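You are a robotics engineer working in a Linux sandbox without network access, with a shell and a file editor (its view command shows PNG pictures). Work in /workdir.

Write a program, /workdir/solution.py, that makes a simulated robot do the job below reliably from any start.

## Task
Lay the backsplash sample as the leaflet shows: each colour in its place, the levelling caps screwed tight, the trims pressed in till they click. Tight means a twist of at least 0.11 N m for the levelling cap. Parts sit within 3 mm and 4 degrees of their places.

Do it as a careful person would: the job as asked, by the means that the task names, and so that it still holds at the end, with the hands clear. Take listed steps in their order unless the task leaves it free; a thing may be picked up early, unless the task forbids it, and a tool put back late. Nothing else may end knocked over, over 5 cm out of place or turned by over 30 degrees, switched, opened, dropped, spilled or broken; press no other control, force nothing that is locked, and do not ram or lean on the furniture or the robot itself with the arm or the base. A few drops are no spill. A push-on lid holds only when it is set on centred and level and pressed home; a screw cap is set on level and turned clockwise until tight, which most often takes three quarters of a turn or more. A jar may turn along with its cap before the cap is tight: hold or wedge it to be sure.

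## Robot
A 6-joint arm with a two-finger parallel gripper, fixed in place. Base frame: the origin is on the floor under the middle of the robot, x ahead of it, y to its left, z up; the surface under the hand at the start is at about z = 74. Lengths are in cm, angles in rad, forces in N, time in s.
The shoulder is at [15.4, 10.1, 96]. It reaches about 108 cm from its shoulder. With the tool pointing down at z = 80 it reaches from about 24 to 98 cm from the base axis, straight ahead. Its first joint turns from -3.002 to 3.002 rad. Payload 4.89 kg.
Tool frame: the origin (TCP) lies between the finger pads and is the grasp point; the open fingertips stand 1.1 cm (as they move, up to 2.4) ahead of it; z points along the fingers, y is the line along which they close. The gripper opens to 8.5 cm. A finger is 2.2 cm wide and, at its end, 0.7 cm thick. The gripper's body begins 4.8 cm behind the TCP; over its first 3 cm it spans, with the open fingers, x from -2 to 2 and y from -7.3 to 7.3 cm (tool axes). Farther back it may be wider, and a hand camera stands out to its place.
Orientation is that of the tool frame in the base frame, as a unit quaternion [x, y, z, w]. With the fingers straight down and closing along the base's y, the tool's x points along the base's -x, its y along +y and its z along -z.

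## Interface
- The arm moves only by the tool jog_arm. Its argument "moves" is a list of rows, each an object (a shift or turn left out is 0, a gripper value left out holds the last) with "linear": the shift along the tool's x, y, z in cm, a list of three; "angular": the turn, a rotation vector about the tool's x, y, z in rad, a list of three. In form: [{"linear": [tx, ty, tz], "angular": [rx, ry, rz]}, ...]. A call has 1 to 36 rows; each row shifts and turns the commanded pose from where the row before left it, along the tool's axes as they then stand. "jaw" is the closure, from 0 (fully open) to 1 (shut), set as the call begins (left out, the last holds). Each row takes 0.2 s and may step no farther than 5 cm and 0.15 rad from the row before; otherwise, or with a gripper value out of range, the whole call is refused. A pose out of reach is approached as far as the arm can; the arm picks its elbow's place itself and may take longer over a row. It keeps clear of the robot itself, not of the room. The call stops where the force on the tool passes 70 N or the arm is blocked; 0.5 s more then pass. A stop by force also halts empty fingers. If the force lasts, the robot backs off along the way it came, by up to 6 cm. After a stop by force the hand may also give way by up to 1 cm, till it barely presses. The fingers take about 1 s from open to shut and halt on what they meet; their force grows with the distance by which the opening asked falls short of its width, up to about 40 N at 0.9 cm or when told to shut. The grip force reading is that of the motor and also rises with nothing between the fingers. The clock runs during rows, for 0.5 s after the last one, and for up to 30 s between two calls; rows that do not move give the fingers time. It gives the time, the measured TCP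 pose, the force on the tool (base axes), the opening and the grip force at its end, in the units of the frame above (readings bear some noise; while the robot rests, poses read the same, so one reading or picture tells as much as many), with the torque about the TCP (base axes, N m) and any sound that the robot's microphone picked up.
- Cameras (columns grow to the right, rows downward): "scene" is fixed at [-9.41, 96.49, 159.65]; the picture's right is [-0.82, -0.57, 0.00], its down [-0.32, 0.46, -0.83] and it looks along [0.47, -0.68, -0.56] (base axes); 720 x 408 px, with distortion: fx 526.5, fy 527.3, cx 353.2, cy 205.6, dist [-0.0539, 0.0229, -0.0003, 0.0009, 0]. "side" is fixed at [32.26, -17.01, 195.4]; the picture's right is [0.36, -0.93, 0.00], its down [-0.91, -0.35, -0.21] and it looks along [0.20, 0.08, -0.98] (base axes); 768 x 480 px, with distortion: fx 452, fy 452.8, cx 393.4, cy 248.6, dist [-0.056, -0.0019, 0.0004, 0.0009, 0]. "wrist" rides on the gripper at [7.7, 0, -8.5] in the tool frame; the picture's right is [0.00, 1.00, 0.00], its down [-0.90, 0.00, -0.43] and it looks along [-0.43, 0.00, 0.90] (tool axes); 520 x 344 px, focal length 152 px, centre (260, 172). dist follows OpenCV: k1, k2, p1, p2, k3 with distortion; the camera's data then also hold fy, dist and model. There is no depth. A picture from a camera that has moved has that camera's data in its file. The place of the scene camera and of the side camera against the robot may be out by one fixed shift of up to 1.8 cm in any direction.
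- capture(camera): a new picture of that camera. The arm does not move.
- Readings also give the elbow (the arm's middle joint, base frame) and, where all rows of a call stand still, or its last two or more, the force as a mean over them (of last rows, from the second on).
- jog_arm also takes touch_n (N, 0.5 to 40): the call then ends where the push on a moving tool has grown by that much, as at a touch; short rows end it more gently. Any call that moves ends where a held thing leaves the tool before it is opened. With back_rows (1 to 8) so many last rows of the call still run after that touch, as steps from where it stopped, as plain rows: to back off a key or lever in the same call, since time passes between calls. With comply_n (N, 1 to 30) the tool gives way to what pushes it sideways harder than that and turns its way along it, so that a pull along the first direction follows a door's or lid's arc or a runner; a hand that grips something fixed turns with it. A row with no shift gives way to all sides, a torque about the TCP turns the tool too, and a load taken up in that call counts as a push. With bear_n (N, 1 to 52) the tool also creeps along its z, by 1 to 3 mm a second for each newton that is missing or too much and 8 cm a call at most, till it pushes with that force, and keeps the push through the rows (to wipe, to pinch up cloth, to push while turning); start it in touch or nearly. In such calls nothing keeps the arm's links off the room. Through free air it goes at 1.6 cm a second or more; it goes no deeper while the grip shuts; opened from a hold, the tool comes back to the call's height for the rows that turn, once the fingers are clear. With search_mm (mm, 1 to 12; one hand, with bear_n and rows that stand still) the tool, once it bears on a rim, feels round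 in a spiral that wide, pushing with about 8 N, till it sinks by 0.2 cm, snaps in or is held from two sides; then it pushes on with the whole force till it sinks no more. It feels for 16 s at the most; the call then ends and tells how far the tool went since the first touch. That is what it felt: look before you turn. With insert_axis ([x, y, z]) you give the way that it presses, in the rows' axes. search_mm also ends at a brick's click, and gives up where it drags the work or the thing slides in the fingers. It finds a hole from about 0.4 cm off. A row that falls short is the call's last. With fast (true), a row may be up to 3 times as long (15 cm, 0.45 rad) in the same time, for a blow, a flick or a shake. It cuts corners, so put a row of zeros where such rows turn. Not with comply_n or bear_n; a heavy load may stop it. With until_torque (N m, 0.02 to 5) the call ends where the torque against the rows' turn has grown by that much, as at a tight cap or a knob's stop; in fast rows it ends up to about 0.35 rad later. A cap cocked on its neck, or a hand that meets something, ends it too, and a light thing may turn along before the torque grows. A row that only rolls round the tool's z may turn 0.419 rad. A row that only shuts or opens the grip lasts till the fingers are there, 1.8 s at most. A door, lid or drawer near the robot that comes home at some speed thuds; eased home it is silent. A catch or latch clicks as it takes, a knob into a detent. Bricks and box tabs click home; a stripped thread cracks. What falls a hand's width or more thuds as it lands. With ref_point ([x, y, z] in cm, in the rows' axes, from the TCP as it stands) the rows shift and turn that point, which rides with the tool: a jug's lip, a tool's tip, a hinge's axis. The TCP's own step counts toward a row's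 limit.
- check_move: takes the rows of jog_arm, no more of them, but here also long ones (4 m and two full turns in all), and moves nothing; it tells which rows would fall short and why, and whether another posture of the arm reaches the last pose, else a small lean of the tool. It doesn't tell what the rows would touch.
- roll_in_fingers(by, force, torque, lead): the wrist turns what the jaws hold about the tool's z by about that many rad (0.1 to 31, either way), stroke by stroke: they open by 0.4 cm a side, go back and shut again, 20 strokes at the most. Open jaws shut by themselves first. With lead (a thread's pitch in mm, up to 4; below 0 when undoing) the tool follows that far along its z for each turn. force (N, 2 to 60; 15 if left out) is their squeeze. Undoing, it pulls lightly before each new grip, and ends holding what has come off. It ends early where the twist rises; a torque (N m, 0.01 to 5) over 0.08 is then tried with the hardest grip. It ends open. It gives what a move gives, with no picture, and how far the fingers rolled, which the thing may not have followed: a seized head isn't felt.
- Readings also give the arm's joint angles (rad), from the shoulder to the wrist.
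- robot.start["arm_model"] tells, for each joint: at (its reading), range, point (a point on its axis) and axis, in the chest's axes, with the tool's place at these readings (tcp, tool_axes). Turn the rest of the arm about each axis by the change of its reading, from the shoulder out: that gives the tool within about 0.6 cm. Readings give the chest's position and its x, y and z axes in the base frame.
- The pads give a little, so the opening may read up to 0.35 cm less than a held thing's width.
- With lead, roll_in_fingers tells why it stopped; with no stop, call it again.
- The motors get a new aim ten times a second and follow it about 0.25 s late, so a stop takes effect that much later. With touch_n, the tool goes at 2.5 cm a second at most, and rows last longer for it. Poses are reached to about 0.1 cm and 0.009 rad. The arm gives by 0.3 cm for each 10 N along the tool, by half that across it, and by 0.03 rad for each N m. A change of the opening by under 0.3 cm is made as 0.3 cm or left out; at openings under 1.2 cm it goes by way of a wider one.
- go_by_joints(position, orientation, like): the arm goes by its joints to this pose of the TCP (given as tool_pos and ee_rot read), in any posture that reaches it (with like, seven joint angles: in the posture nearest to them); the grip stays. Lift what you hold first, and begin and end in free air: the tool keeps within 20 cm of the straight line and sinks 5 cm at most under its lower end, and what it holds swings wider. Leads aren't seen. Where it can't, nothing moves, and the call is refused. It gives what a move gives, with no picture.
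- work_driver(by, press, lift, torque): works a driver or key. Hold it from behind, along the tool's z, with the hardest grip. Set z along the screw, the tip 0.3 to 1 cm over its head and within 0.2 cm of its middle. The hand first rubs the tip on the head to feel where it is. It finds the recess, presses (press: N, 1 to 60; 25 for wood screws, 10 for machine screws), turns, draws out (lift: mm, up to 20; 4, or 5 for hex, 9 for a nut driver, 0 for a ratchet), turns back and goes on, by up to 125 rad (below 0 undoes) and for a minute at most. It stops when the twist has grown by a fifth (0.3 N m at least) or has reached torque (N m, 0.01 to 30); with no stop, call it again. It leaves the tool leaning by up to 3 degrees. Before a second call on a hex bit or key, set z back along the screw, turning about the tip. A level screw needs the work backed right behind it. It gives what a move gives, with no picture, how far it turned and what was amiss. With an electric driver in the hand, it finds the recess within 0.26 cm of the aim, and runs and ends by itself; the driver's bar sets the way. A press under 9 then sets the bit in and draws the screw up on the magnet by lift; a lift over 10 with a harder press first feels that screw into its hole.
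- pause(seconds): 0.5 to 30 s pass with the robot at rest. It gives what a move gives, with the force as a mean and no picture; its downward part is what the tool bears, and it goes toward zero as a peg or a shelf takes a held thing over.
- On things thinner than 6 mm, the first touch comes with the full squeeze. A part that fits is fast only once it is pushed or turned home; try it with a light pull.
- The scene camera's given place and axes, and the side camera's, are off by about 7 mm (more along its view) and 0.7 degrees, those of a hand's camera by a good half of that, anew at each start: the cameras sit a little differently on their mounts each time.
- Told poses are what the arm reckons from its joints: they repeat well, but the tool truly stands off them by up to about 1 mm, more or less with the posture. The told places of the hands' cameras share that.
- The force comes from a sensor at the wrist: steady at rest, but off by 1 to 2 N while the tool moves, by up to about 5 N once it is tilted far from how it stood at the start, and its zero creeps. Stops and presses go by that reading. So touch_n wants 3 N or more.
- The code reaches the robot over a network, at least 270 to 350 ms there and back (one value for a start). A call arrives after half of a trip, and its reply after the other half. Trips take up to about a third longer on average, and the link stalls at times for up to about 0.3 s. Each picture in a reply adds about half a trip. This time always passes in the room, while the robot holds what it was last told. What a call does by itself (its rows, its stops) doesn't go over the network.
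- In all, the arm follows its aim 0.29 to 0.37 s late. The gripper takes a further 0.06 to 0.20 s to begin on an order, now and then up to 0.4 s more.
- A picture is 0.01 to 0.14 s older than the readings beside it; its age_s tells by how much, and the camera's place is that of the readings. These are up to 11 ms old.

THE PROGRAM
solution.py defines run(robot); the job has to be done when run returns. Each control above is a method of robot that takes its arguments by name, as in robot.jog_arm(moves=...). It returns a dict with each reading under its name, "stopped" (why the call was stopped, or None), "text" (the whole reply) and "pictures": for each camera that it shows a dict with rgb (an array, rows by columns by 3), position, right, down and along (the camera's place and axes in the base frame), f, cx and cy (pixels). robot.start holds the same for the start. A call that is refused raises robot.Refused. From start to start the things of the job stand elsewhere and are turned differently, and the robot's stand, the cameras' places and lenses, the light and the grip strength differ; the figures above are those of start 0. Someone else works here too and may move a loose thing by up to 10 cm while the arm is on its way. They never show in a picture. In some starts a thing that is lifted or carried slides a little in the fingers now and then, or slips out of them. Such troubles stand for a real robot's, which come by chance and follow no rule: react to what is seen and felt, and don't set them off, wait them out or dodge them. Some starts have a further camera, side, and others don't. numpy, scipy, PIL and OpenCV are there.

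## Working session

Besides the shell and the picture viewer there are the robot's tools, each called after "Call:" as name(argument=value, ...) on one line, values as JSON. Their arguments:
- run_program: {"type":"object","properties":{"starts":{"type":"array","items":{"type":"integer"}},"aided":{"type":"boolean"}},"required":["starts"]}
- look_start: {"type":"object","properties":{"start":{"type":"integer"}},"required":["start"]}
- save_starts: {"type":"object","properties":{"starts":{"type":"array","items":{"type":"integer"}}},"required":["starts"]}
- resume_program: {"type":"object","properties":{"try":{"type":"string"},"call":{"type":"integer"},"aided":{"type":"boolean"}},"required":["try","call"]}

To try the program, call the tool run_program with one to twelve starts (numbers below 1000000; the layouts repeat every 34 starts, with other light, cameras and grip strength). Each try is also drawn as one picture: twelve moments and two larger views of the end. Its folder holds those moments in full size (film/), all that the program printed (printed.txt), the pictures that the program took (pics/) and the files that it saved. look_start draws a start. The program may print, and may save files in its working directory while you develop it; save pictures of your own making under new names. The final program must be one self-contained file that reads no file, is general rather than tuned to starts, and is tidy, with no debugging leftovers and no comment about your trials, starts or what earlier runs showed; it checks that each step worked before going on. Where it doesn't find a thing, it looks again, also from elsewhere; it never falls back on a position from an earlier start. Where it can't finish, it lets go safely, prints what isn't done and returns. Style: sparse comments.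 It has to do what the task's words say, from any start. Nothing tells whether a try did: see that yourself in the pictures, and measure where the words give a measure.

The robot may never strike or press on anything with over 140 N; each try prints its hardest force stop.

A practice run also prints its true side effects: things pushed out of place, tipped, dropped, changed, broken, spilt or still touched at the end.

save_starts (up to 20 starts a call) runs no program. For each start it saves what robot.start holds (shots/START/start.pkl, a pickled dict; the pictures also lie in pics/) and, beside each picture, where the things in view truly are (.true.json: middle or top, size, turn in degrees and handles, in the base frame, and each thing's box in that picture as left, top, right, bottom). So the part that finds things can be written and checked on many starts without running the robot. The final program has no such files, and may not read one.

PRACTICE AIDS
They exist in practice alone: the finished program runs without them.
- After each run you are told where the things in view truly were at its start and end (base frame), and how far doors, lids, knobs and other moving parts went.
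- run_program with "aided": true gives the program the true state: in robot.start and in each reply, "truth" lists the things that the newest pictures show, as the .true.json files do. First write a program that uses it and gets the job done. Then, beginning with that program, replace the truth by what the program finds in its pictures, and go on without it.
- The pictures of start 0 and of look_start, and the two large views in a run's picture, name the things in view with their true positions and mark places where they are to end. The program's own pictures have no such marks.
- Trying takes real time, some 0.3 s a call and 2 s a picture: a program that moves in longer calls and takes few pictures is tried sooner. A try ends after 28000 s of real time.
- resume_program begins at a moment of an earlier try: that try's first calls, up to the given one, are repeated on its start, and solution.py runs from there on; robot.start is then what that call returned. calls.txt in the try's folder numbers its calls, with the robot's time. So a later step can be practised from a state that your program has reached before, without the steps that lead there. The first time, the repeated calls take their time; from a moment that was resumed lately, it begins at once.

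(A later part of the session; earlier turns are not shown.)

View /workdir/m042.png

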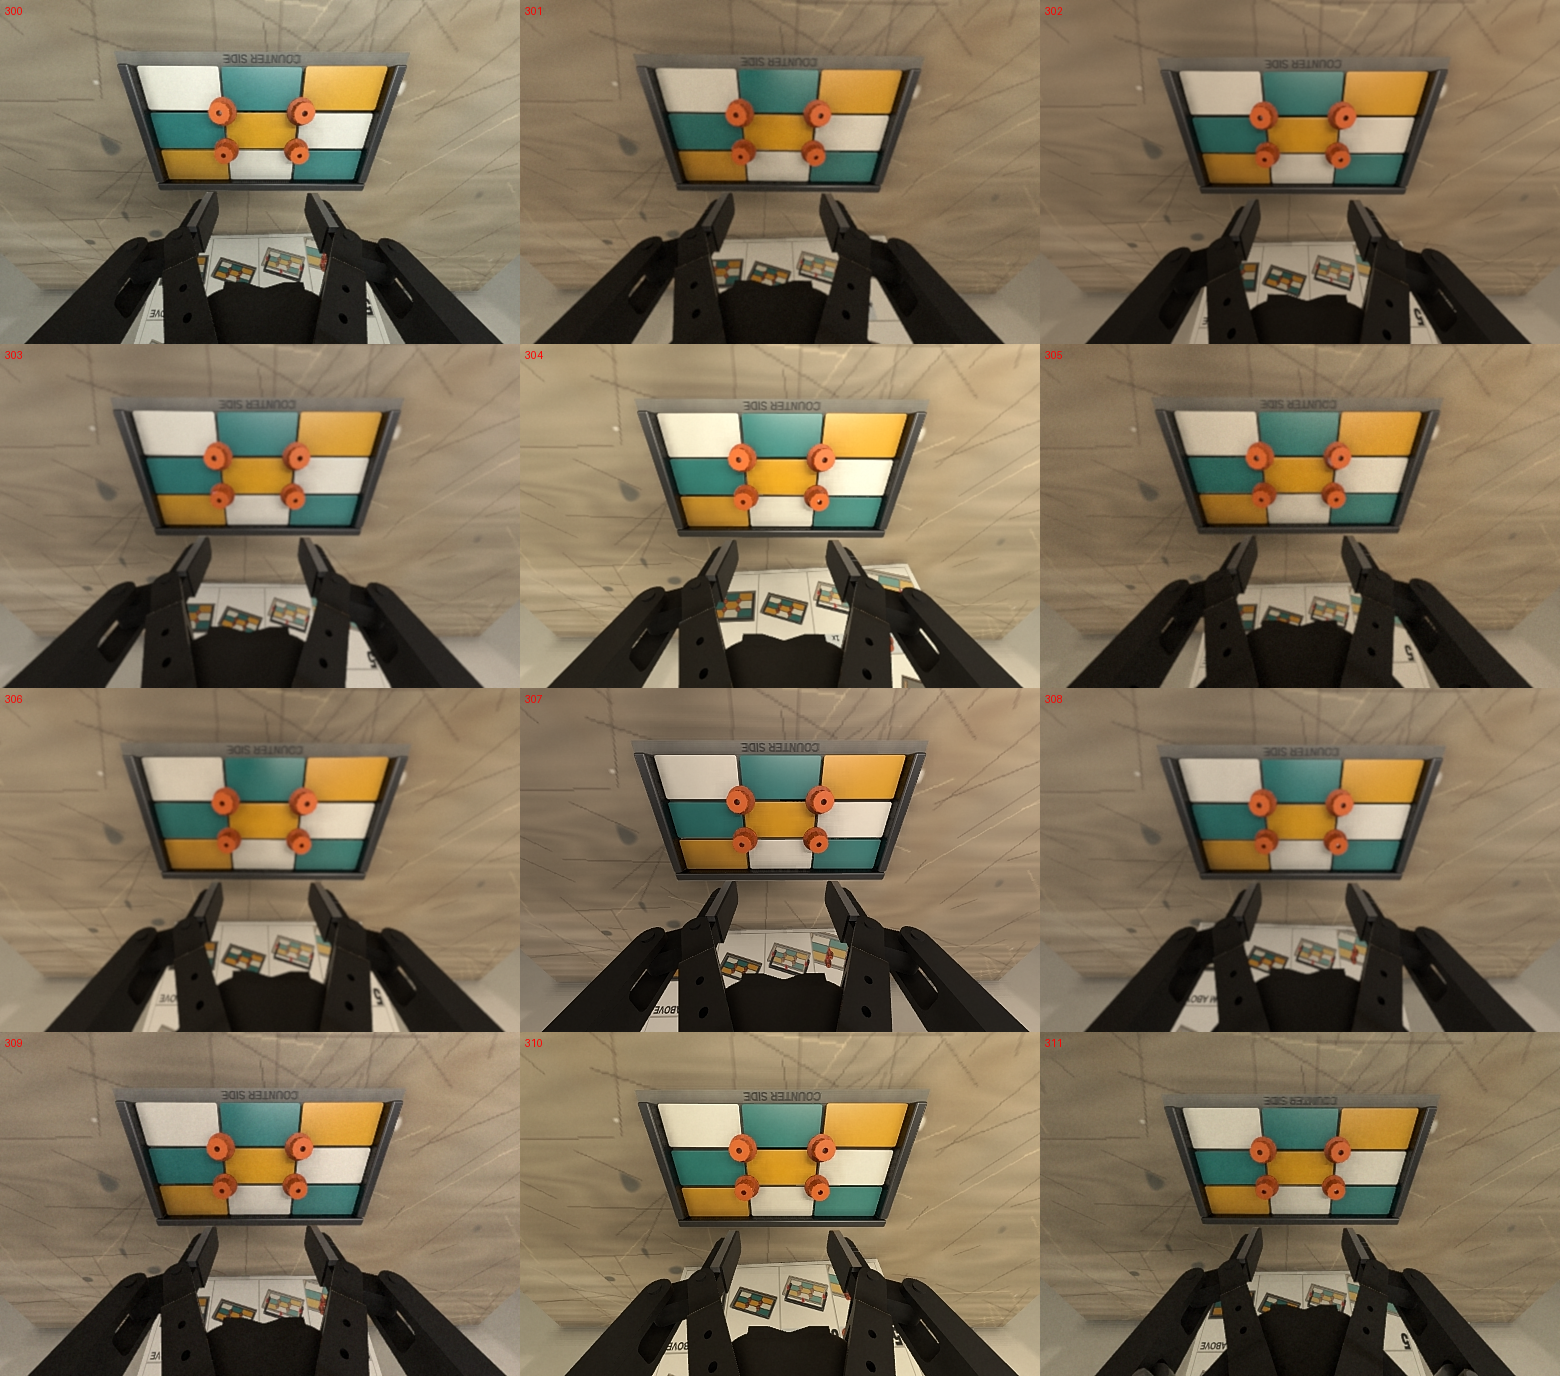

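```bash
cd /workdir; for s in 300 301 302 303 304 305 306 307 308 309 310 311; do echo $s $(awk '{print $4}' runs/042_start$s/calls.txt | sort | uniq -c | tr '\n' ' '); done; awk 'NF>4' runs/042_start303/calls.txt | head; ls runs/042_start303/pics | head; cat runs/042_start303/pics/$(ls runs/042_start303/pics | grep json | head -1); grep -n "^def \|^class \|    def " solution.py | head -200
```

```text
300 70 capture 12 check_move 442 jog_arm 6 roll_in_fingers
301 94 capture 10 check_move 532 jog_arm 8 roll_in_fingers
302 76 capture 5 check_move 468 jog_arm 8 roll_in_fingers
303 107 capture 10 check_move 550 jog_arm 7 roll_in_fingers
304 81 capture 30 check_move 577 jog_arm 6 roll_in_fingers
305 71 capture 5 check_move 431 jog_arm 7 roll_in_fingers
306 99 capture 500 jog_arm 8 roll_in_fingers
307 76 capture 30 check_move 572 jog_arm 6 roll_in_fingers
308 83 capture 15 check_move 529 jog_arm 8 roll_in_fingers
309 67 capture 419 jog_arm 8 roll_in_fingers
310 82 capture 36 check_move 591 jog_arm 4 roll_in_fingers
311 86 capture 15 check_move 540 jog_arm 5 roll_in_fingers
000_scene.json
000_scene.png
000_side.json
000_side.png
000_wrist.json
000_wrist.png
002_wrist.json
002_wrist.png
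005_wrist.json
005_wrist.png
{"position": [35.42, -70.88, 143.76], "right": [0.9424, -0.3344, 0.0], "down": [-0.2198, -0.6195, -0.7536], "along": [0.252, 0.7102, -0.6574], "f": 357.1, "cx": 353.2, "cy": 205.6, "fy": 357.7, "dist": [-0.0539, 0.0229, -0.0003, 0.0009, 0], "model": "radial", "age_s": 0.116}37:class Failed(Exception):
41:class Hopeless(Failed):
45:def rot(vector):
49:def rotvec(matrix):
53:def heading(angle):
57:def bearing(vector):
61:def wrap(angle, period=2 * np.pi):
65:def flat(vector):
69:def at_height(point, z):
73:def upright(yaw):
78:def leaning(yaw, lean, towards):
83:def tip_ahead(opening):
89:class Pose:
93:    def __call__(self, points):
96:    def __matmul__(self, other):
99:    def local(self, points):
102:    def inverse(self):
105:    def nudged(self, step):
109:    def shifted(self, vector):
113:    def yaw(self):
117:def level_pose(point, yaw):
123:def camera_pose(picture):
128:def box_corners(low, high):
132:class HandCamera:
135:    def __init__(self, start):
144:class View:
145:    def __init__(self, camera, picture, opening):
153:    def refresh(self):
159:    def project(self, points, eye=None):
163:    def on_plane(self, pixels, z):
168:    def beside_gripper(self):
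177:    def cover(self, bodies, margin=0):
185:    def without(self, mask):
190:    def sample(self, pixels, image=None):
195:    def shows(self, pixels):
200:    def plan(self, frame, half_u, half_v, step, image=None):
208:def outline_points(segments, spacing):
219:def find_edges(view, points, directions, image, reach, least):
242:def solve(residuals, start, spread, centre=None):
246:    def cost(x):
257:def board_outline(inner=True):
268:def greyness(view):
273:def spot_board(view, z, near=None):
302:def portrait(view, board, margin=0.0):
309:def follow_board(view, board, former):
321:def balance_white(view, board):
327:def fit_board(views, board, calibrate=False):
347:        def residuals(values):
368:def radius(point):
372:def azimuth(point):
376:def natural_yaw(point):
381:def tool_yaw(pose):
388:class Arm:
391:    def __init__(self, robot):
398:    def read(self, reply):
407:    def waypoints(self, targets, step, turn):
420:    def move(self, *targets, step=4.0, turn=0.14, settle=2, **options):
444:    def nearest_on(self, poses):
450:    def resync(self):
455:    def wait(self, rows=3, **options):
458:    def grip(self, opening):
461:    def roll(self, **options):
465:    def look(self):
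475:class Part:
490:    def name(self):
494:    def is_trim(self):
498:    def lying(self):
502:    def toppled(self):
506:    def centre(self):
509:    def moved(self, pose):
512:    def either_way_up(self):
515:    def coincides(self, other):
519:    def distance(self, points):
527:    def gap(self, points):
533:    def corners(self):
540:    def body(self):
543:    def grid(self, share=1.0, z=0.0):
548:def sizes_of(kind):
555:def ramp(value, zero, one):
559:def hues(rgb):
565:def contrast(view, part):
576:def colour_of(view, part):
584:def silhouette(view, part, top_only=False):
600:def fit_part(view, part, spread=(1, 1, 0, 0, 0, 0.2), tolerances=(1.2, 0.7, 0.4, 0.25), top_only=False):
612:    def filled(values):
624:        def residuals(y):
634:def best_fit(view, part):
645:def blur(image, sigma):
650:class Plan:
653:    def __init__(self, view, board):
677:    def hide(self, points):
684:    def share(self, layer, points):
691:    def lies_on_wood(self, part):
697:    def candidates(self, kind):
715:            def total(layer, x, y):
731:def find_parts(plan):
754:def find_leaflet(plans):
774:def evidence(view, part, known):
793:def stray_spots(view, part, known, z, reach, least=0.08):
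806:def fit_stray(views, part, known, point, ground):
819:    def scored(pose):
826:    def guess():
839:    def filled(masks):
860:def wrist_joints(pose):
870:def reachable(pose, lift=0.0):
879:def lean_way(point):
884:def hand_balls(pose, opening):
895:class Room:
898:    def __init__(self, board):
908:    def place(self, u, v, z=0.0, turn=0.0):
911:    def move_board(self, board):
916:    def is_raised(self, part):
919:    def leaflet_corners(self):
924:    def lookalikes(self, part):
931:    def from_leaflet(self, points):
938:    def from_things(self, points, skip=None):
945:    def ground(self, points):
951:    def clearance(self, pose, opening, skip=None):
956:    def settled(self, part):
968:    def missing(self):
975:    def on_table(self, point):
979:    def free_spot(self, part, room=4.0, farthest=84):
984:        def cost(p):
988:    def note(self, plan):
1019:class Grasp:
1027:def grip_width(part):
1033:def squared(pose, part):
1040:def plan_grasp(room, part, offsets=None, yaws=None, tip_height=None):
1069:def stray_holds(part):
1095:def plan_rescue(room, part):
1115:def plan_turn(room, tile):
1127:def plan_drag(room, part):
1164:class Worker:
1167:    def __init__(self, robot):
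1173:    def board(self):
1177:    def facing(self):
1183:    def move(self, *poses, **options):
1194:    def touch(self, pose, force, step=0.15):
1198:    def rise(self, height, step=1.0):
1201:    def load(self, pose):
1205:    def aloft(self, pose):
1211:    def from_leaflet(self, pose):
1215:    def straightened(self, pose):
1222:    def go(self, target):
1238:    def viewpoint(self, point, height, yaws):
1250:    def look_at(self, point, height, yaws):
1256:    def find_board(self):
1285:    def track_board(self):
1307:    def scan_board(self, view):
1315:    def tour(self, shift=0.0):
1322:    def survey(self):
1332:    def locate(self, part, view=None):
1351:    def choose(self, kind, colour):
1353:        def known():
1367:    def effort(self, part):
1373:    def measure(self, part):
1393:    def inspect(self, part):
1406:    def pick(self, part, grasp, regrip=0.0):
1432:    def holding_at(self, pose):
1436:    def height_over(self, rest):
1439:    def sink(self, rest, force, step=0.15, beyond=0.7):
1444:    def let_go(self, spare=1.2):
1452:    def put_down(self, trusted=True):
1466:    def tip_cap(self):
1478:    def turn_over(self):
1484:        def room_for(pose):
1501:    def drag(self, part, pose, shift):
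1516:    def fetch(self, part, make_room=True):
1542:    def take(self, kind, colour=""):
1564:    def check_hold(self):
1575:    def recover(self):
1590:    def withdraw(self):
1607:class Job(Worker):
1608:    def __init__(self, robot):
1614:    def bring(self, rest, height):
1616:        def effort(pose):
1629:    def seat(self, rest, enough, tries, sweep=False):
1654:    def feel(self, point, yaw):
1667:    def accept(self, part, pose):
1674:    def slot(self, column, row, out=(0.0, 0.0)):
1677:    def lay_tile(self, column, row):
1690:    def confirm_tile(self, tile, slot, pose):
1702:    def adopt_tile(self, column, row):
1717:    def fits_slot(self, pose, slot):
1722:    def check_tiles(self):
1740:    def sticks_out(self, slot, axis):
1743:    def push_tile(self, slot, axis):
1770:    def lay_rows(self, rows):
1793:    def snug_tiles(self):
1808:    def screw_cap(self, column, row):
1842:    def unscrew(self, pose, cap):
1857:    def roll_poses(self, side):
1869:    def quarter_turn(self):
1871:        def room_for(side):
1890:    def seat_trim(self, place):
1920:    def press(self, point, yaw):
1932:    def fit_trim(self, side):
1957:    def check_trims(self):
1968:    def attempt(self, step, *arguments):
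1981:    def steps(self):
```

```bash
cd /workdir; sed -n 1400,1606p solution.py; python3 - <<'E'
from PIL import Image, ImageDraw
import glob
for s in (301,303,306,308,311,304,310):
    fs=sorted(glob.glob(f'runs/042_start{s}/pics/*wrist.png'), key=lambda p:int(p.split('/')[-1].split('_')[0]))
    w,h=195,129; C=10
    M=Image.new('RGB',(w*C,h*((len(fs)+C-1)//C)))
    for i,f in enumerate(fs):
        im=Image.open(f).convert('RGB').resize((w,h),Image.LANCZOS); ImageDraw.Draw(im).text((2,2),f.split('/')[-1][:3],fill=(255,0,0)); M.paste(im,((i%C)*w,(i//C)*h))
    M.save(f'/workdir/sheet{s}.png')
E
```

```text
        if part not in self.room.loose:
            return None
        return part if was_stray else self.locate(part)

    # Taking and leaving

    def pick(self, part, grasp, regrip=0.0):
        """With regrip, a first squeeze low down centres the part, and the real grip is that much higher."""
        arm, was_stray = self.arm, part.stray
        arm.grip(grasp.opening)
        self.go(grasp.pose.nudged([0, 0, -3.2, 0, 0, 0]))
        part.stray = True
        if self.touch(grasp.pose, 5, step=0.4) and arm.pose.p[2] > grasp.pose.p[2] + (0.6 if was_stray else 0.25):
            raise Failed(f"a finger met something beside the {part.name}")
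        # Fingers told to shut on a flat tile would snap over its edge if it slid.
        arm.grip(TILE[1] - 0.45 if part.kind == "tile" else 0)
        if was_stray and part.is_trim and (arm.opening > 1.95) != part.lying:
            part.pose = part.pose.nudged([0, 0, (part.size[2] - part.size[1]) / 2, 0, 0, 0])
            part.size = part.size[[0, 2, 1]]
        if not arm.holds or abs(arm.opening - grip_width(part)) > (0.6 if was_stray else 0.35):
            raise Failed(f"the {part.name} is not between the fingers")
        if regrip:
            arm.grip(arm.opening + 0.6)
            self.move(arm.goal.shifted(regrip * UP), step=0.5)
            arm.grip(0)
        self.room.loose.remove(part)
        self.held = part.moved(squared(arm.pose.inverse() @ part.pose, part))
        if was_stray and self.touch(arm.goal.shifted(1.0 * UP), 9, step=0.25):
            self.let_go()
            raise Failed(f"the {part.name} is caught")
        self.rise(3.0)

    def holding_at(self, pose):
        """The tool pose that puts the held part at a pose."""
        return pose @ self.held.pose.inverse()

    def height_over(self, rest):
        return float((self.arm.pose @ self.held.pose).p[2] - rest.p[2])

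    def sink(self, rest, force, step=0.15, beyond=0.7):
        """Lowers the held part towards its pose at rest until it bears. Returns the height that is left."""
        self.touch(self.holding_at(rest.shifted(-beyond * UP)), force, step)
        return self.height_over(rest)

    def let_go(self, spare=1.2):
        """Opens the fingers and draws them up. Returns the part, which counts as a stray until it is checked."""
        part, self.held = replace(self.held, pose=self.arm.pose @ self.held.pose, stray=True), None
        self.room.loose.append(part)
        self.arm.grip(self.arm.opening + spare)
        self.rise(2.5, step=0.6)
        return part

    def put_down(self, trusted=True):
        """Sets the held part on a free spot of the table; a face-down tile crosswise, ready to be turned over."""
        if self.held.kind == "cap" and self.held.pose.R[2, 2] > -0.97:
            return self.tip_cap()
        yaw, room = (self.arm.goal @ self.held.pose).yaw, 4
        if self.held.face_down:
            yaw, room = yaw + wrap(azimuth(self.arm.goal.p) + np.pi / 2 - yaw, np.pi), 9
        level = level_pose(at_height(self.arm.goal.p, self.room.table_z), yaw)
        rest = Pose(self.room.free_spot(self.held.moved(level), room), level.R)
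        self.go(self.holding_at(rest.shifted(2.0 * UP)))
        height = self.sink(rest, 4, step=0.25, beyond=1.5)
        part = self.let_go()
        part.pose, part.stray, part.seen_from = rest, part.face_down or not trusted or abs(height) > 0.5, 99.0

    def tip_cap(self):
        """Sets down a cap that is held askew, with the hand swung over to bring it as nearly upright as can be."""
        spot = self.room.free_spot(self.held.moved(level_pose(at_height(self.arm.goal.p, self.room.table_z), 0)), 9)
        tools = [leaning(yaw, lean, yaw) for yaw in np.arange(12) * np.pi / 6 for lean in (-1.0, -0.5, 0, 0.5)]
        poses = [Pose(spot + 3.5 * UP - R @ self.held.centre, R) for R in tools]
        pose = max(poses, key=lambda pose: 10 * (pose @ self.held.pose).R[2, 2] - 30 * (not reachable(pose, 6))
                   + 3 * min(self.room.clearance(pose.shifted(-UP), 5.5), 1))
        self.go(pose.shifted(1.5 * UP))
        self.touch(pose.shifted(-2.5 * UP), 3, step=0.25)
        self.let_go(2.6)
        self.rise(4.0)

    def turn_over(self):
        """Stands the held tile on an end with the hand swung far over, so that it topples face up."""
        room = self.room
        spot = room.free_spot(self.held.moved(level_pose(at_height(self.arm.goal.p, room.table_z), 0)), 9, 51)
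        tools = [leaning(yaw, -1.35, yaw) for yaw in azimuth(spot) + np.linspace(-0.8, 0.8, 9)]

        def room_for(pose):
            stages = [pose.nudged([0, 0, -back, 0, 0, 0]) for back in (0, 5)]
            return min(room.clearance(stage, MAX_OPENING) - 30 * (not reachable(stage, 10)) for stage in stages)
        pose = max((Pose(spot + 4.8 * UP - R @ self.held.centre, R) for R in tools), key=room_for)
        if room_for(pose) < 0.5:
            raise Failed(f"there is no room to turn the {self.held.name} over")
        self.rise(7.0, step=2.0)
        self.go(Pose(at_height(spot, self.arm.goal.p[2]), upright(tool_yaw(pose))))
        self.move(pose.shifted(6 * UP), pose.shifted(2 * UP))
        self.touch(pose.shifted(-1.5 * UP), 3, step=0.25)
        tile, self.held = self.held, None
        room.loose.append(replace(tile, pose=level_pose(spot, 0), stray=True, face_down=False))
        self.arm.grip(MAX_OPENING)
        self.move(self.arm.goal.nudged([0, 0, -5, 0, 0, 0]), step=1.0, settle=0)
        self.rise(10.0, step=2.0)
        self.move(Pose(self.arm.goal.p, upright(tool_yaw(pose))), settle=0)

    def drag(self, part, pose, shift):
        """Slides a part along with the shut fingers on its top."""
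        was_stray = part.stray
        self.arm.grip(0)
        self.go(pose.shifted(2 * UP))
        part.stray = True
        met = self.touch(pose.shifted(-UP * (1.0 if was_stray else 0.5)), 3)
        if not met or abs(self.arm.pose.p[2] - pose.p[2]) > (1.0 if was_stray else 0.55):
            raise Failed(f"the {part.name} is not under the fingertip")
        start = Pose(self.arm.pose.p - 0.3 * UP, self.arm.goal.R)
        self.move(start, settle=0)
        self.touch(start.shifted(shift), 12, step=0.5)
        self.rise(2.0)
        part.pose, part.stray = part.pose.shifted(shift), was_stray

    def fetch(self, part, make_room=True):
        """Brings a part that is too far off, hemmed in or askew to where it can be taken properly."""
        grasp = part.face_down and plan_turn(self.room, part)
        if grasp:
            self.pick(part, grasp)
            return self.turn_over()
        if part.stray:
            grasp = plan_rescue(self.room, part)
        else:
            grasp = plan_grasp(self.room, part, (0, -3, 3, -6, 6) if part.kind == "short" else None)
        slide = None if grasp and (grasp.clearance > 0.1 or part.kind == "cap") else plan_drag(self.room, part)
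        neighbours = [other for other in self.room.loose if other is not part and not other.stray
                      and other.gap(part.grid(z=0.3)).min() < 2]
        if slide:
            self.drag(part, *slide)
        elif neighbours and make_room and not (grasp and grasp.clearance > 0):
            other = self.inspect(neighbours[self.random.integers(len(neighbours))])
            if other:
                self.fetch(other, make_room=False)
        elif grasp:
            self.pick(part, grasp)
            self.put_down()
        else:
            part.stray = True
            raise Failed(f"there is no way to get at the {part.name}")

    def take(self, kind, colour=""):
        """Leaves a part of this kind in the fingers, held from straight above. Lying trims are taken by an end."""
        for _ in range(15):
            strays = [part for part in self.room.loose if part.stray]
            part = self.inspect(strays[0] if strays else self.choose(kind, colour))
            if part is None or not (part.stray or (part.kind, part.colour) == (kind, colour)):
                continue
            if part.stray:
                grasp = None
            elif part.lying:
                yaws = [self.facing + wrap(part.pose.yaw - self.facing, np.pi)] if self.room.is_raised(part) else None
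                grasp = plan_grasp(self.room, part, (END_GRIP,), yaws)
            else:
                grasp = plan_grasp(self.room, part)
            if grasp and grasp.clearance > 0.1 and not grasp.lean:
                return self.pick(part, grasp, (HIGH_GRIP - DEEP_GRIP) * (part.is_trim and not part.lying))
            near_board = self.room.slab.gap(part.grid()).min() < 3
            self.fetch(part)
            if near_board:
                self.track_board()
        raise Hopeless(f"no {Part(kind, TILE, self.board, colour).name} could be taken")

    def check_hold(self):
        """Looks whether the tile or cap still sits between the fingers as it was taken."""
        view = self.arm.look()
        guess = self.held.moved(view.tool @ self.held.pose)
        if guess.kind == "tile" and colour_of(view, guess) not in (guess.colour, "white"):
            self.held.colour = colour_of(view, guess)
            raise Failed("the tile in hand has another colour")
        fit, agree, _ = fit_part(view, guess, (0.5, 0.1, 0.2, 0, 0.03, 0.01))
        if agree < 0.45 or flat(fit.pose.p - guess.pose.p) > 0.55:
            raise Failed(f"the {guess.name} sits badly in the fingers")

    def recover(self):
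        """After a mishap: puts down what is still held, or frees the fingers and finds what fell."""
        arm = self.arm
        arm.wait(5)
        if self.held and arm.holds:
            self.rise(1.0)
            self.put_down(trusted=False)
        else:
            lost, self.held = self.held, None
            if arm.squeezes:
                arm.grip(arm.opening + 1.0)
            if lost:
                self.room.loose.append(replace(lost, pose=arm.pose @ lost.pose, stray=True))
            self.rise(5.0)

    def withdraw(self):
        """Leaves nothing in the fingers and takes the hand clear."""
        for _ in range(3):
            try:
                if self.held:
                    self.recover()
                return self.rise(10.0, step=2.0)
            except (Failed, ValueError, self.arm.robot.Refused):
                continue
        self.arm.grip(MAX_OPENING)


# ---------------------------------------------------------------- the job

GROOVE_DEPTH, SEATED_TOP = 0.48, 2.02
```

View /workdir/sheet303.png

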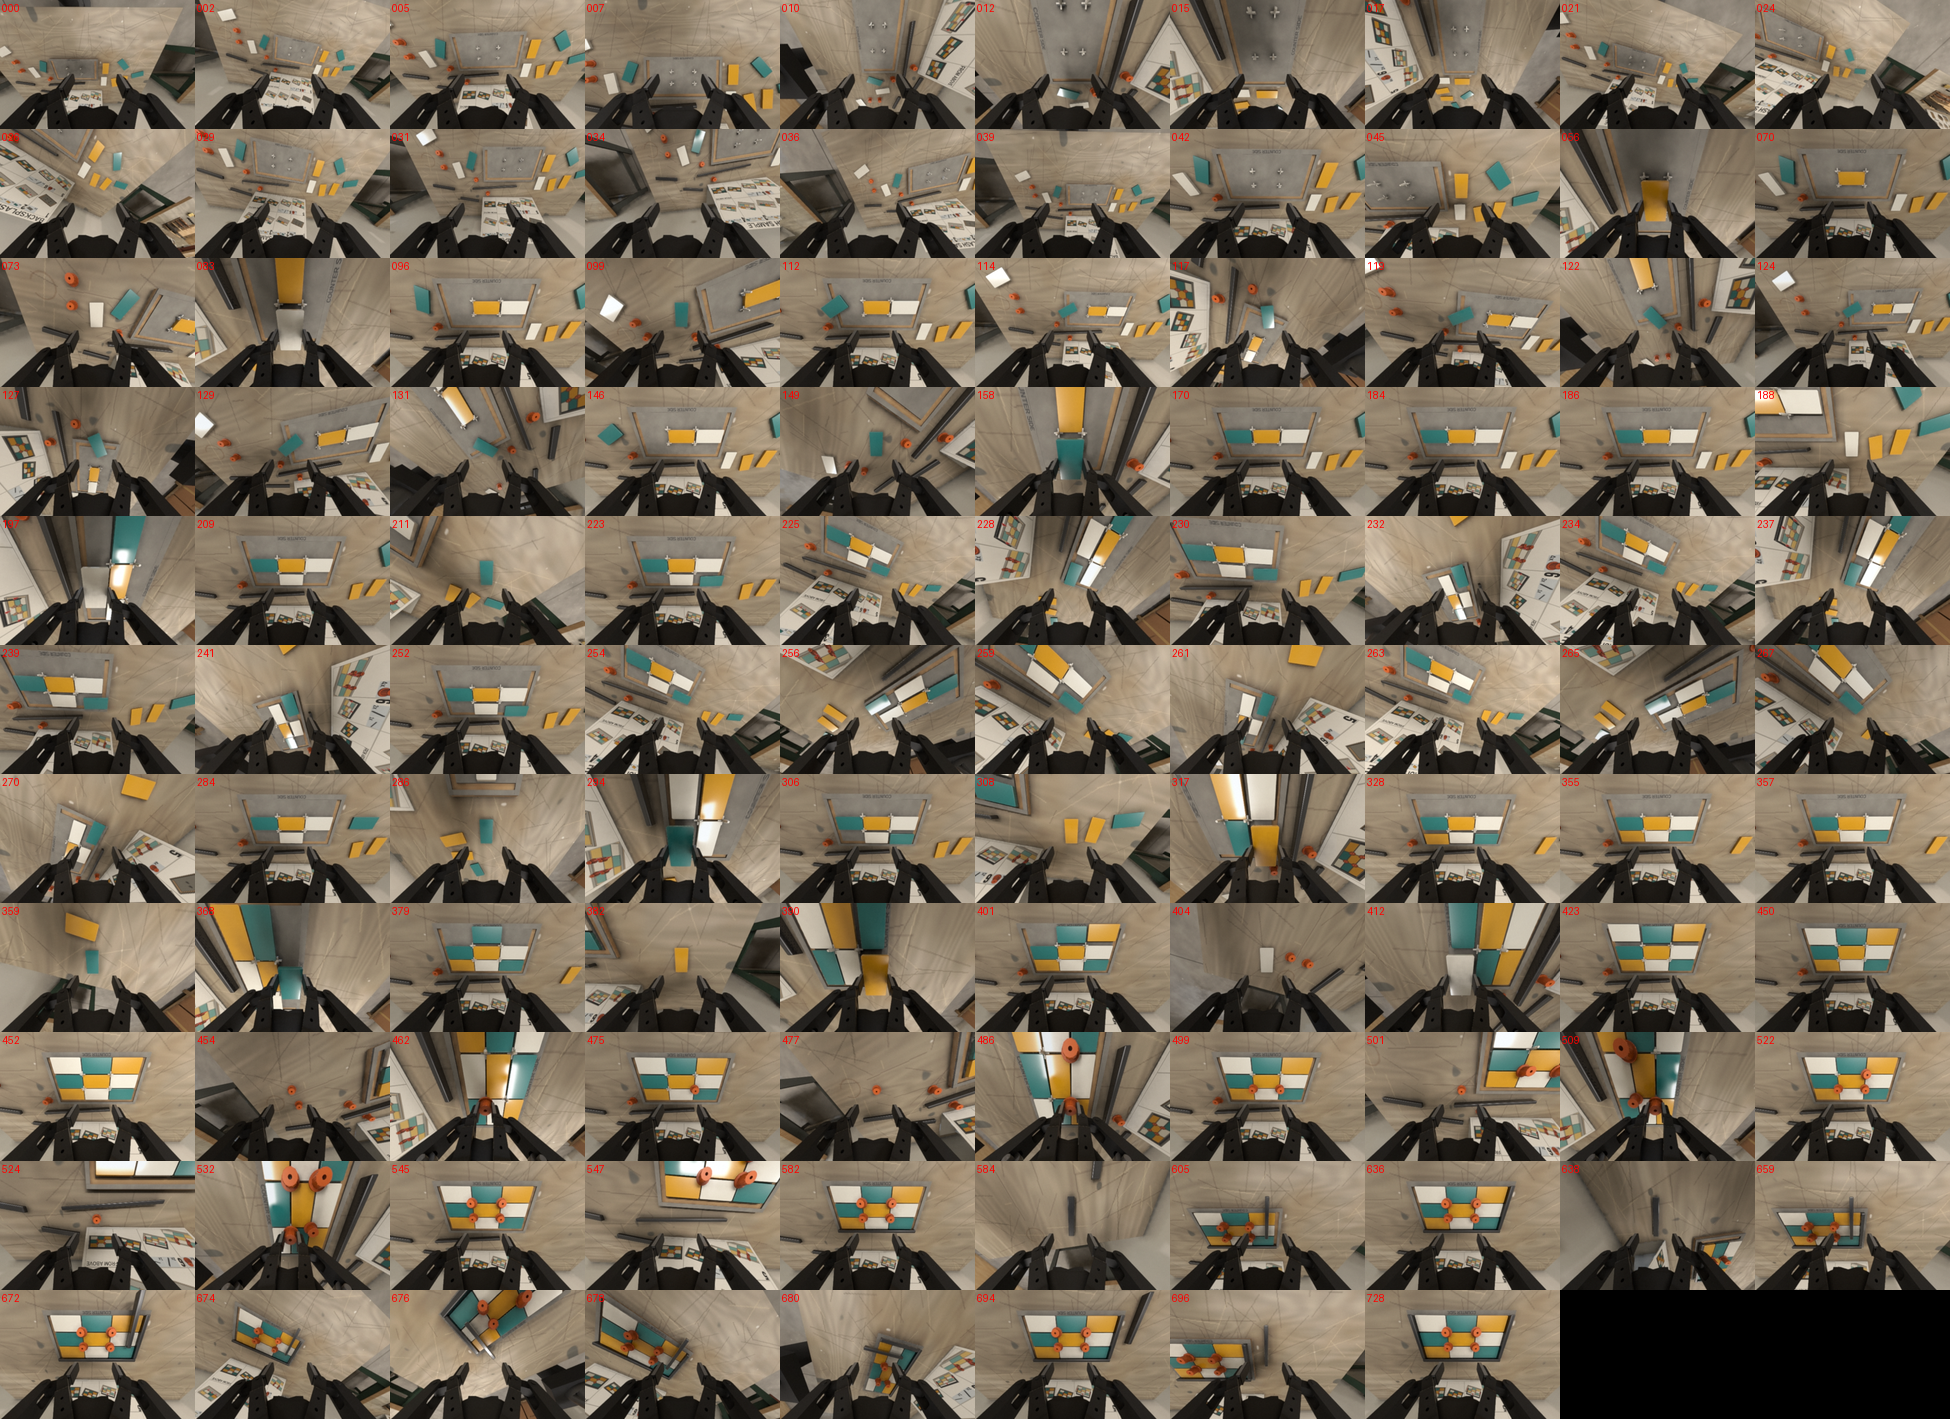

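```bash
cd /workdir; python3 - <<'E'
from PIL import Image, ImageDraw
import glob
for s in (300,302,305,307,309):
    fs=sorted(glob.glob(f'runs/042_start{s}/pics/*wrist.png'), key=lambda p:int(p.split('/')[-1].split('_')[0]))
    w,h=195,129; C=10
    M=Image.new('RGB',(w*C,h*((len(fs)+C-1)//C)))
    for i,f in enumerate(fs):
        im=Image.open(f).convert('RGB').resize((w,h),Image.LANCZOS); ImageDraw.Draw(im).text((2,2),f.split('/')[-1][:3],fill=(255,0,0)); M.paste(im,((i%C)*w,(i//C)*h))
    M.save(f'/workdir/sheet{s}.png')
E
```

```text
(no output)
```

View /workdir/sheet301.png

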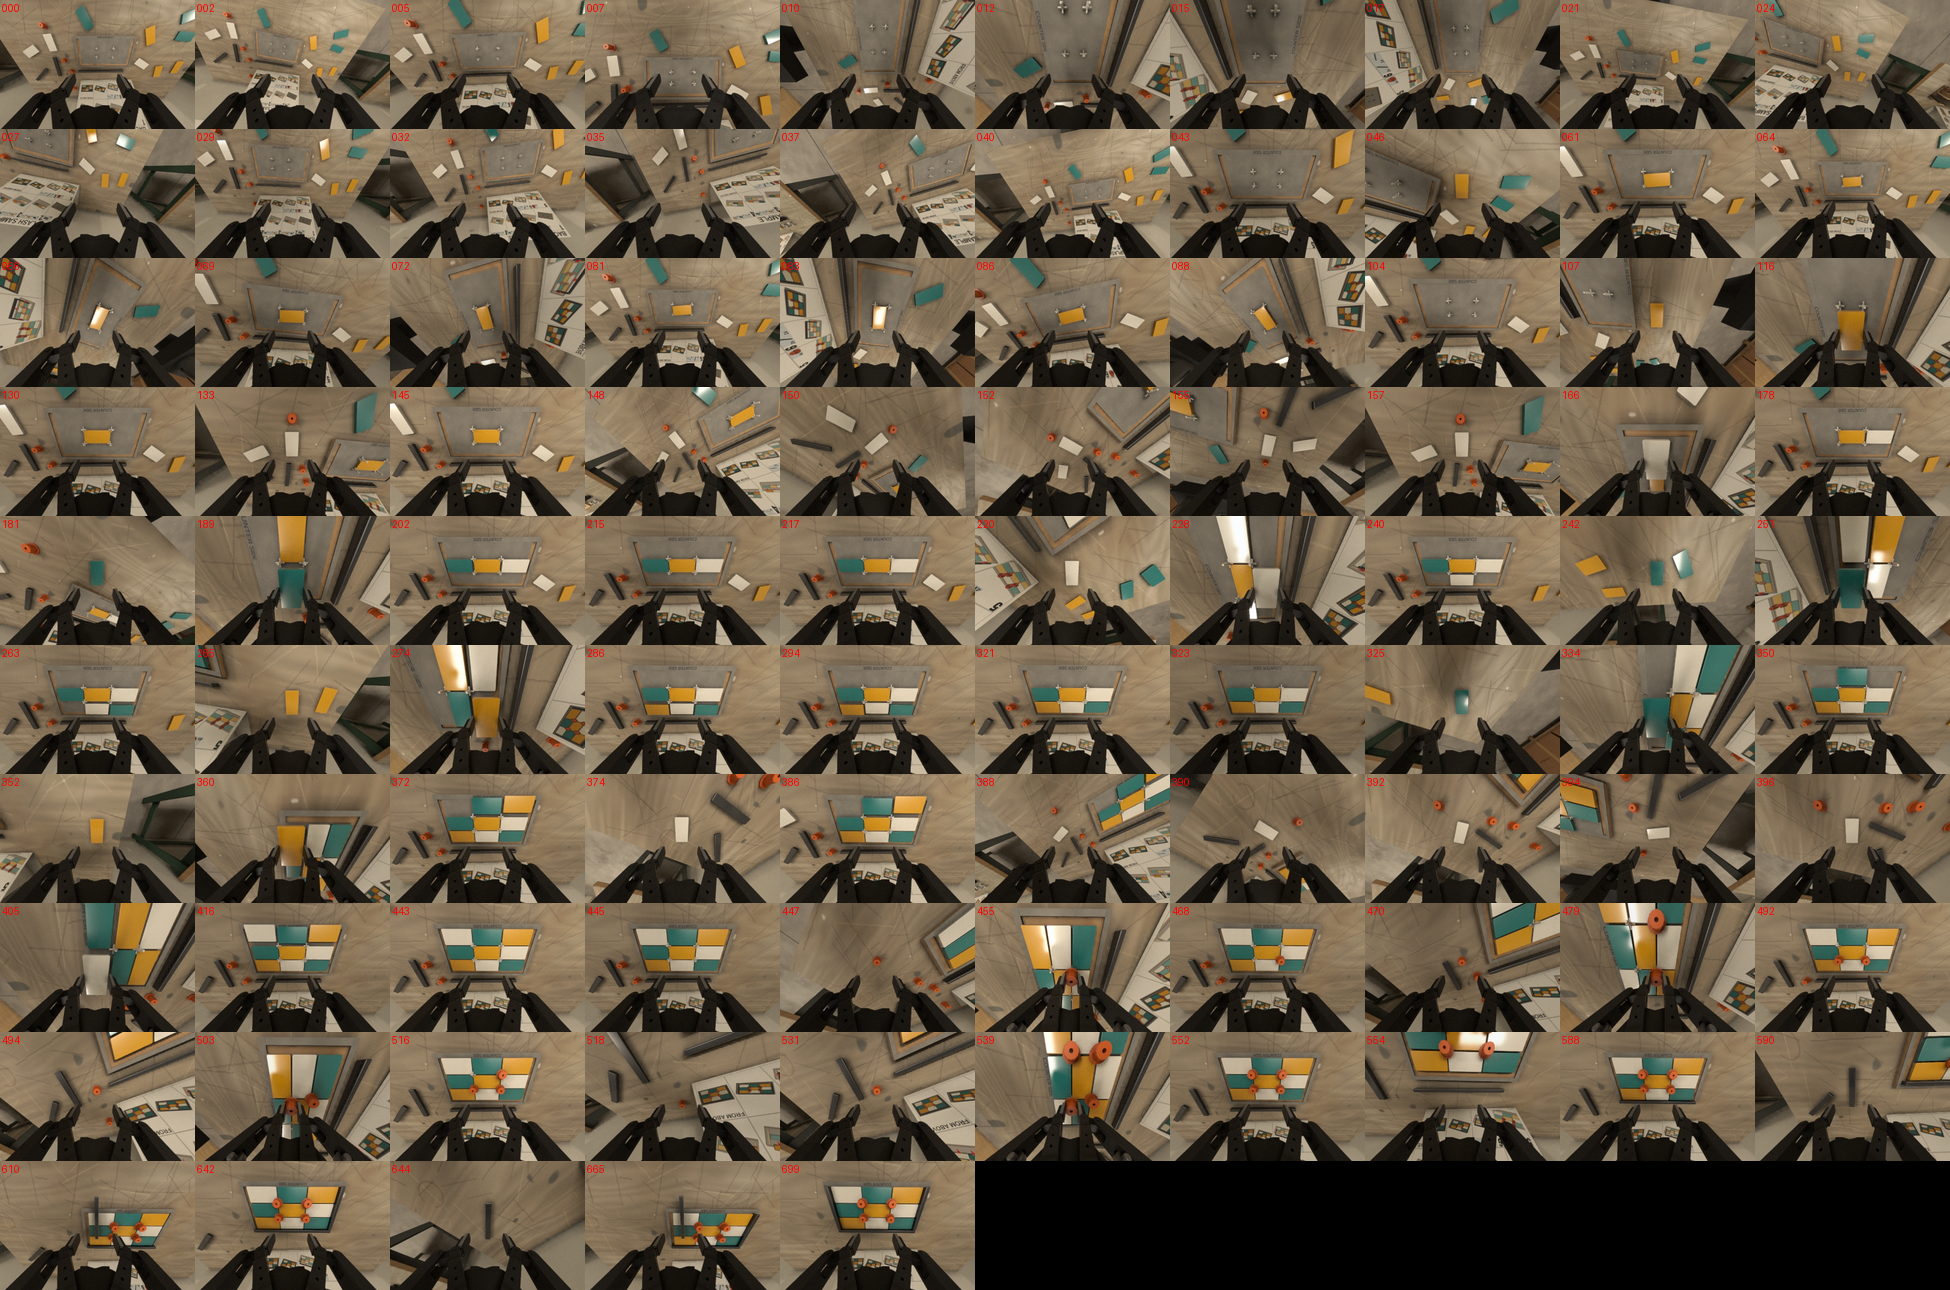

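View /workdir/sheet306.png

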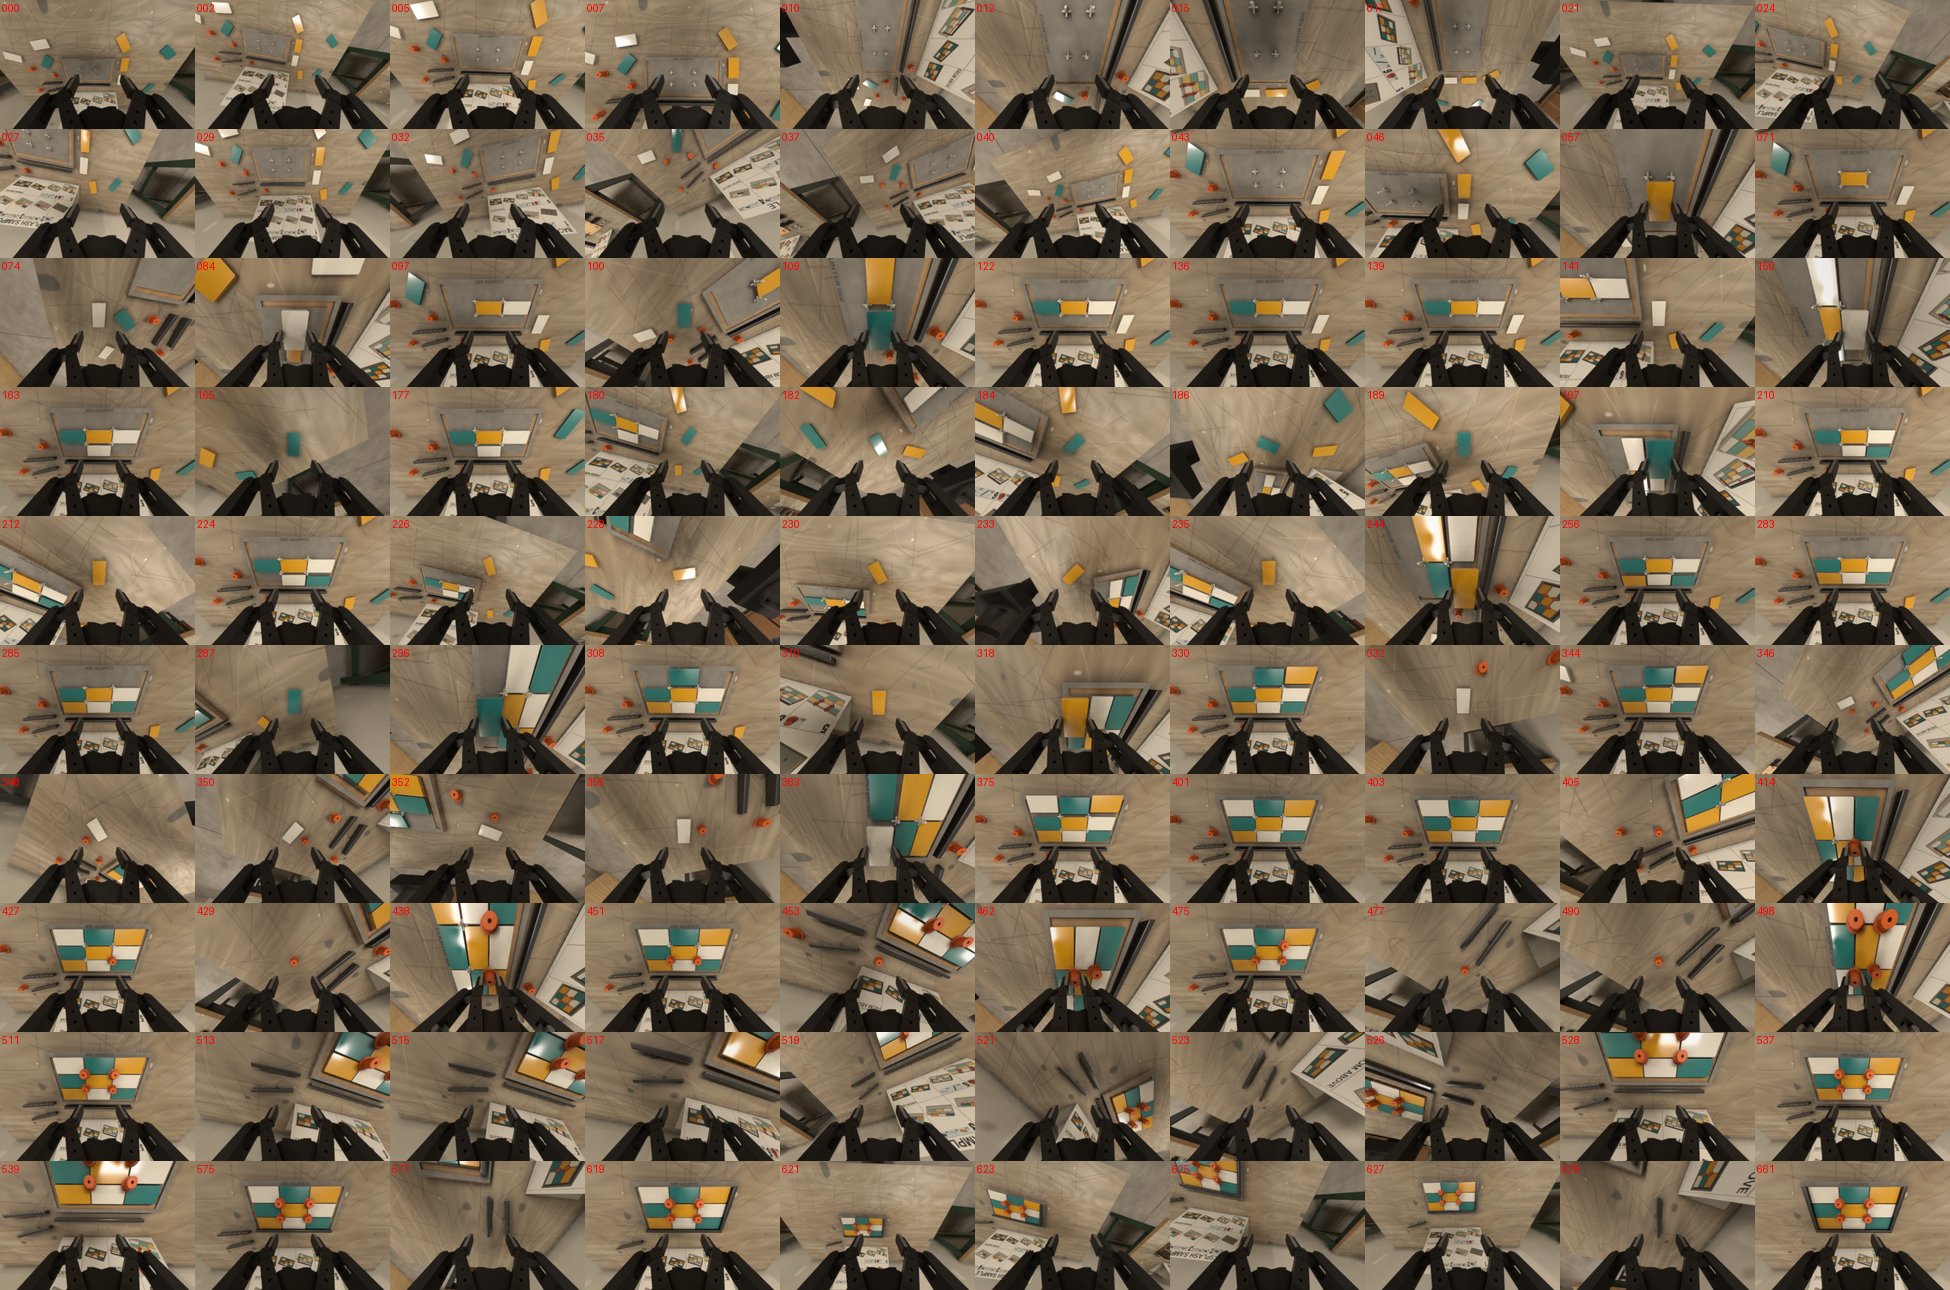

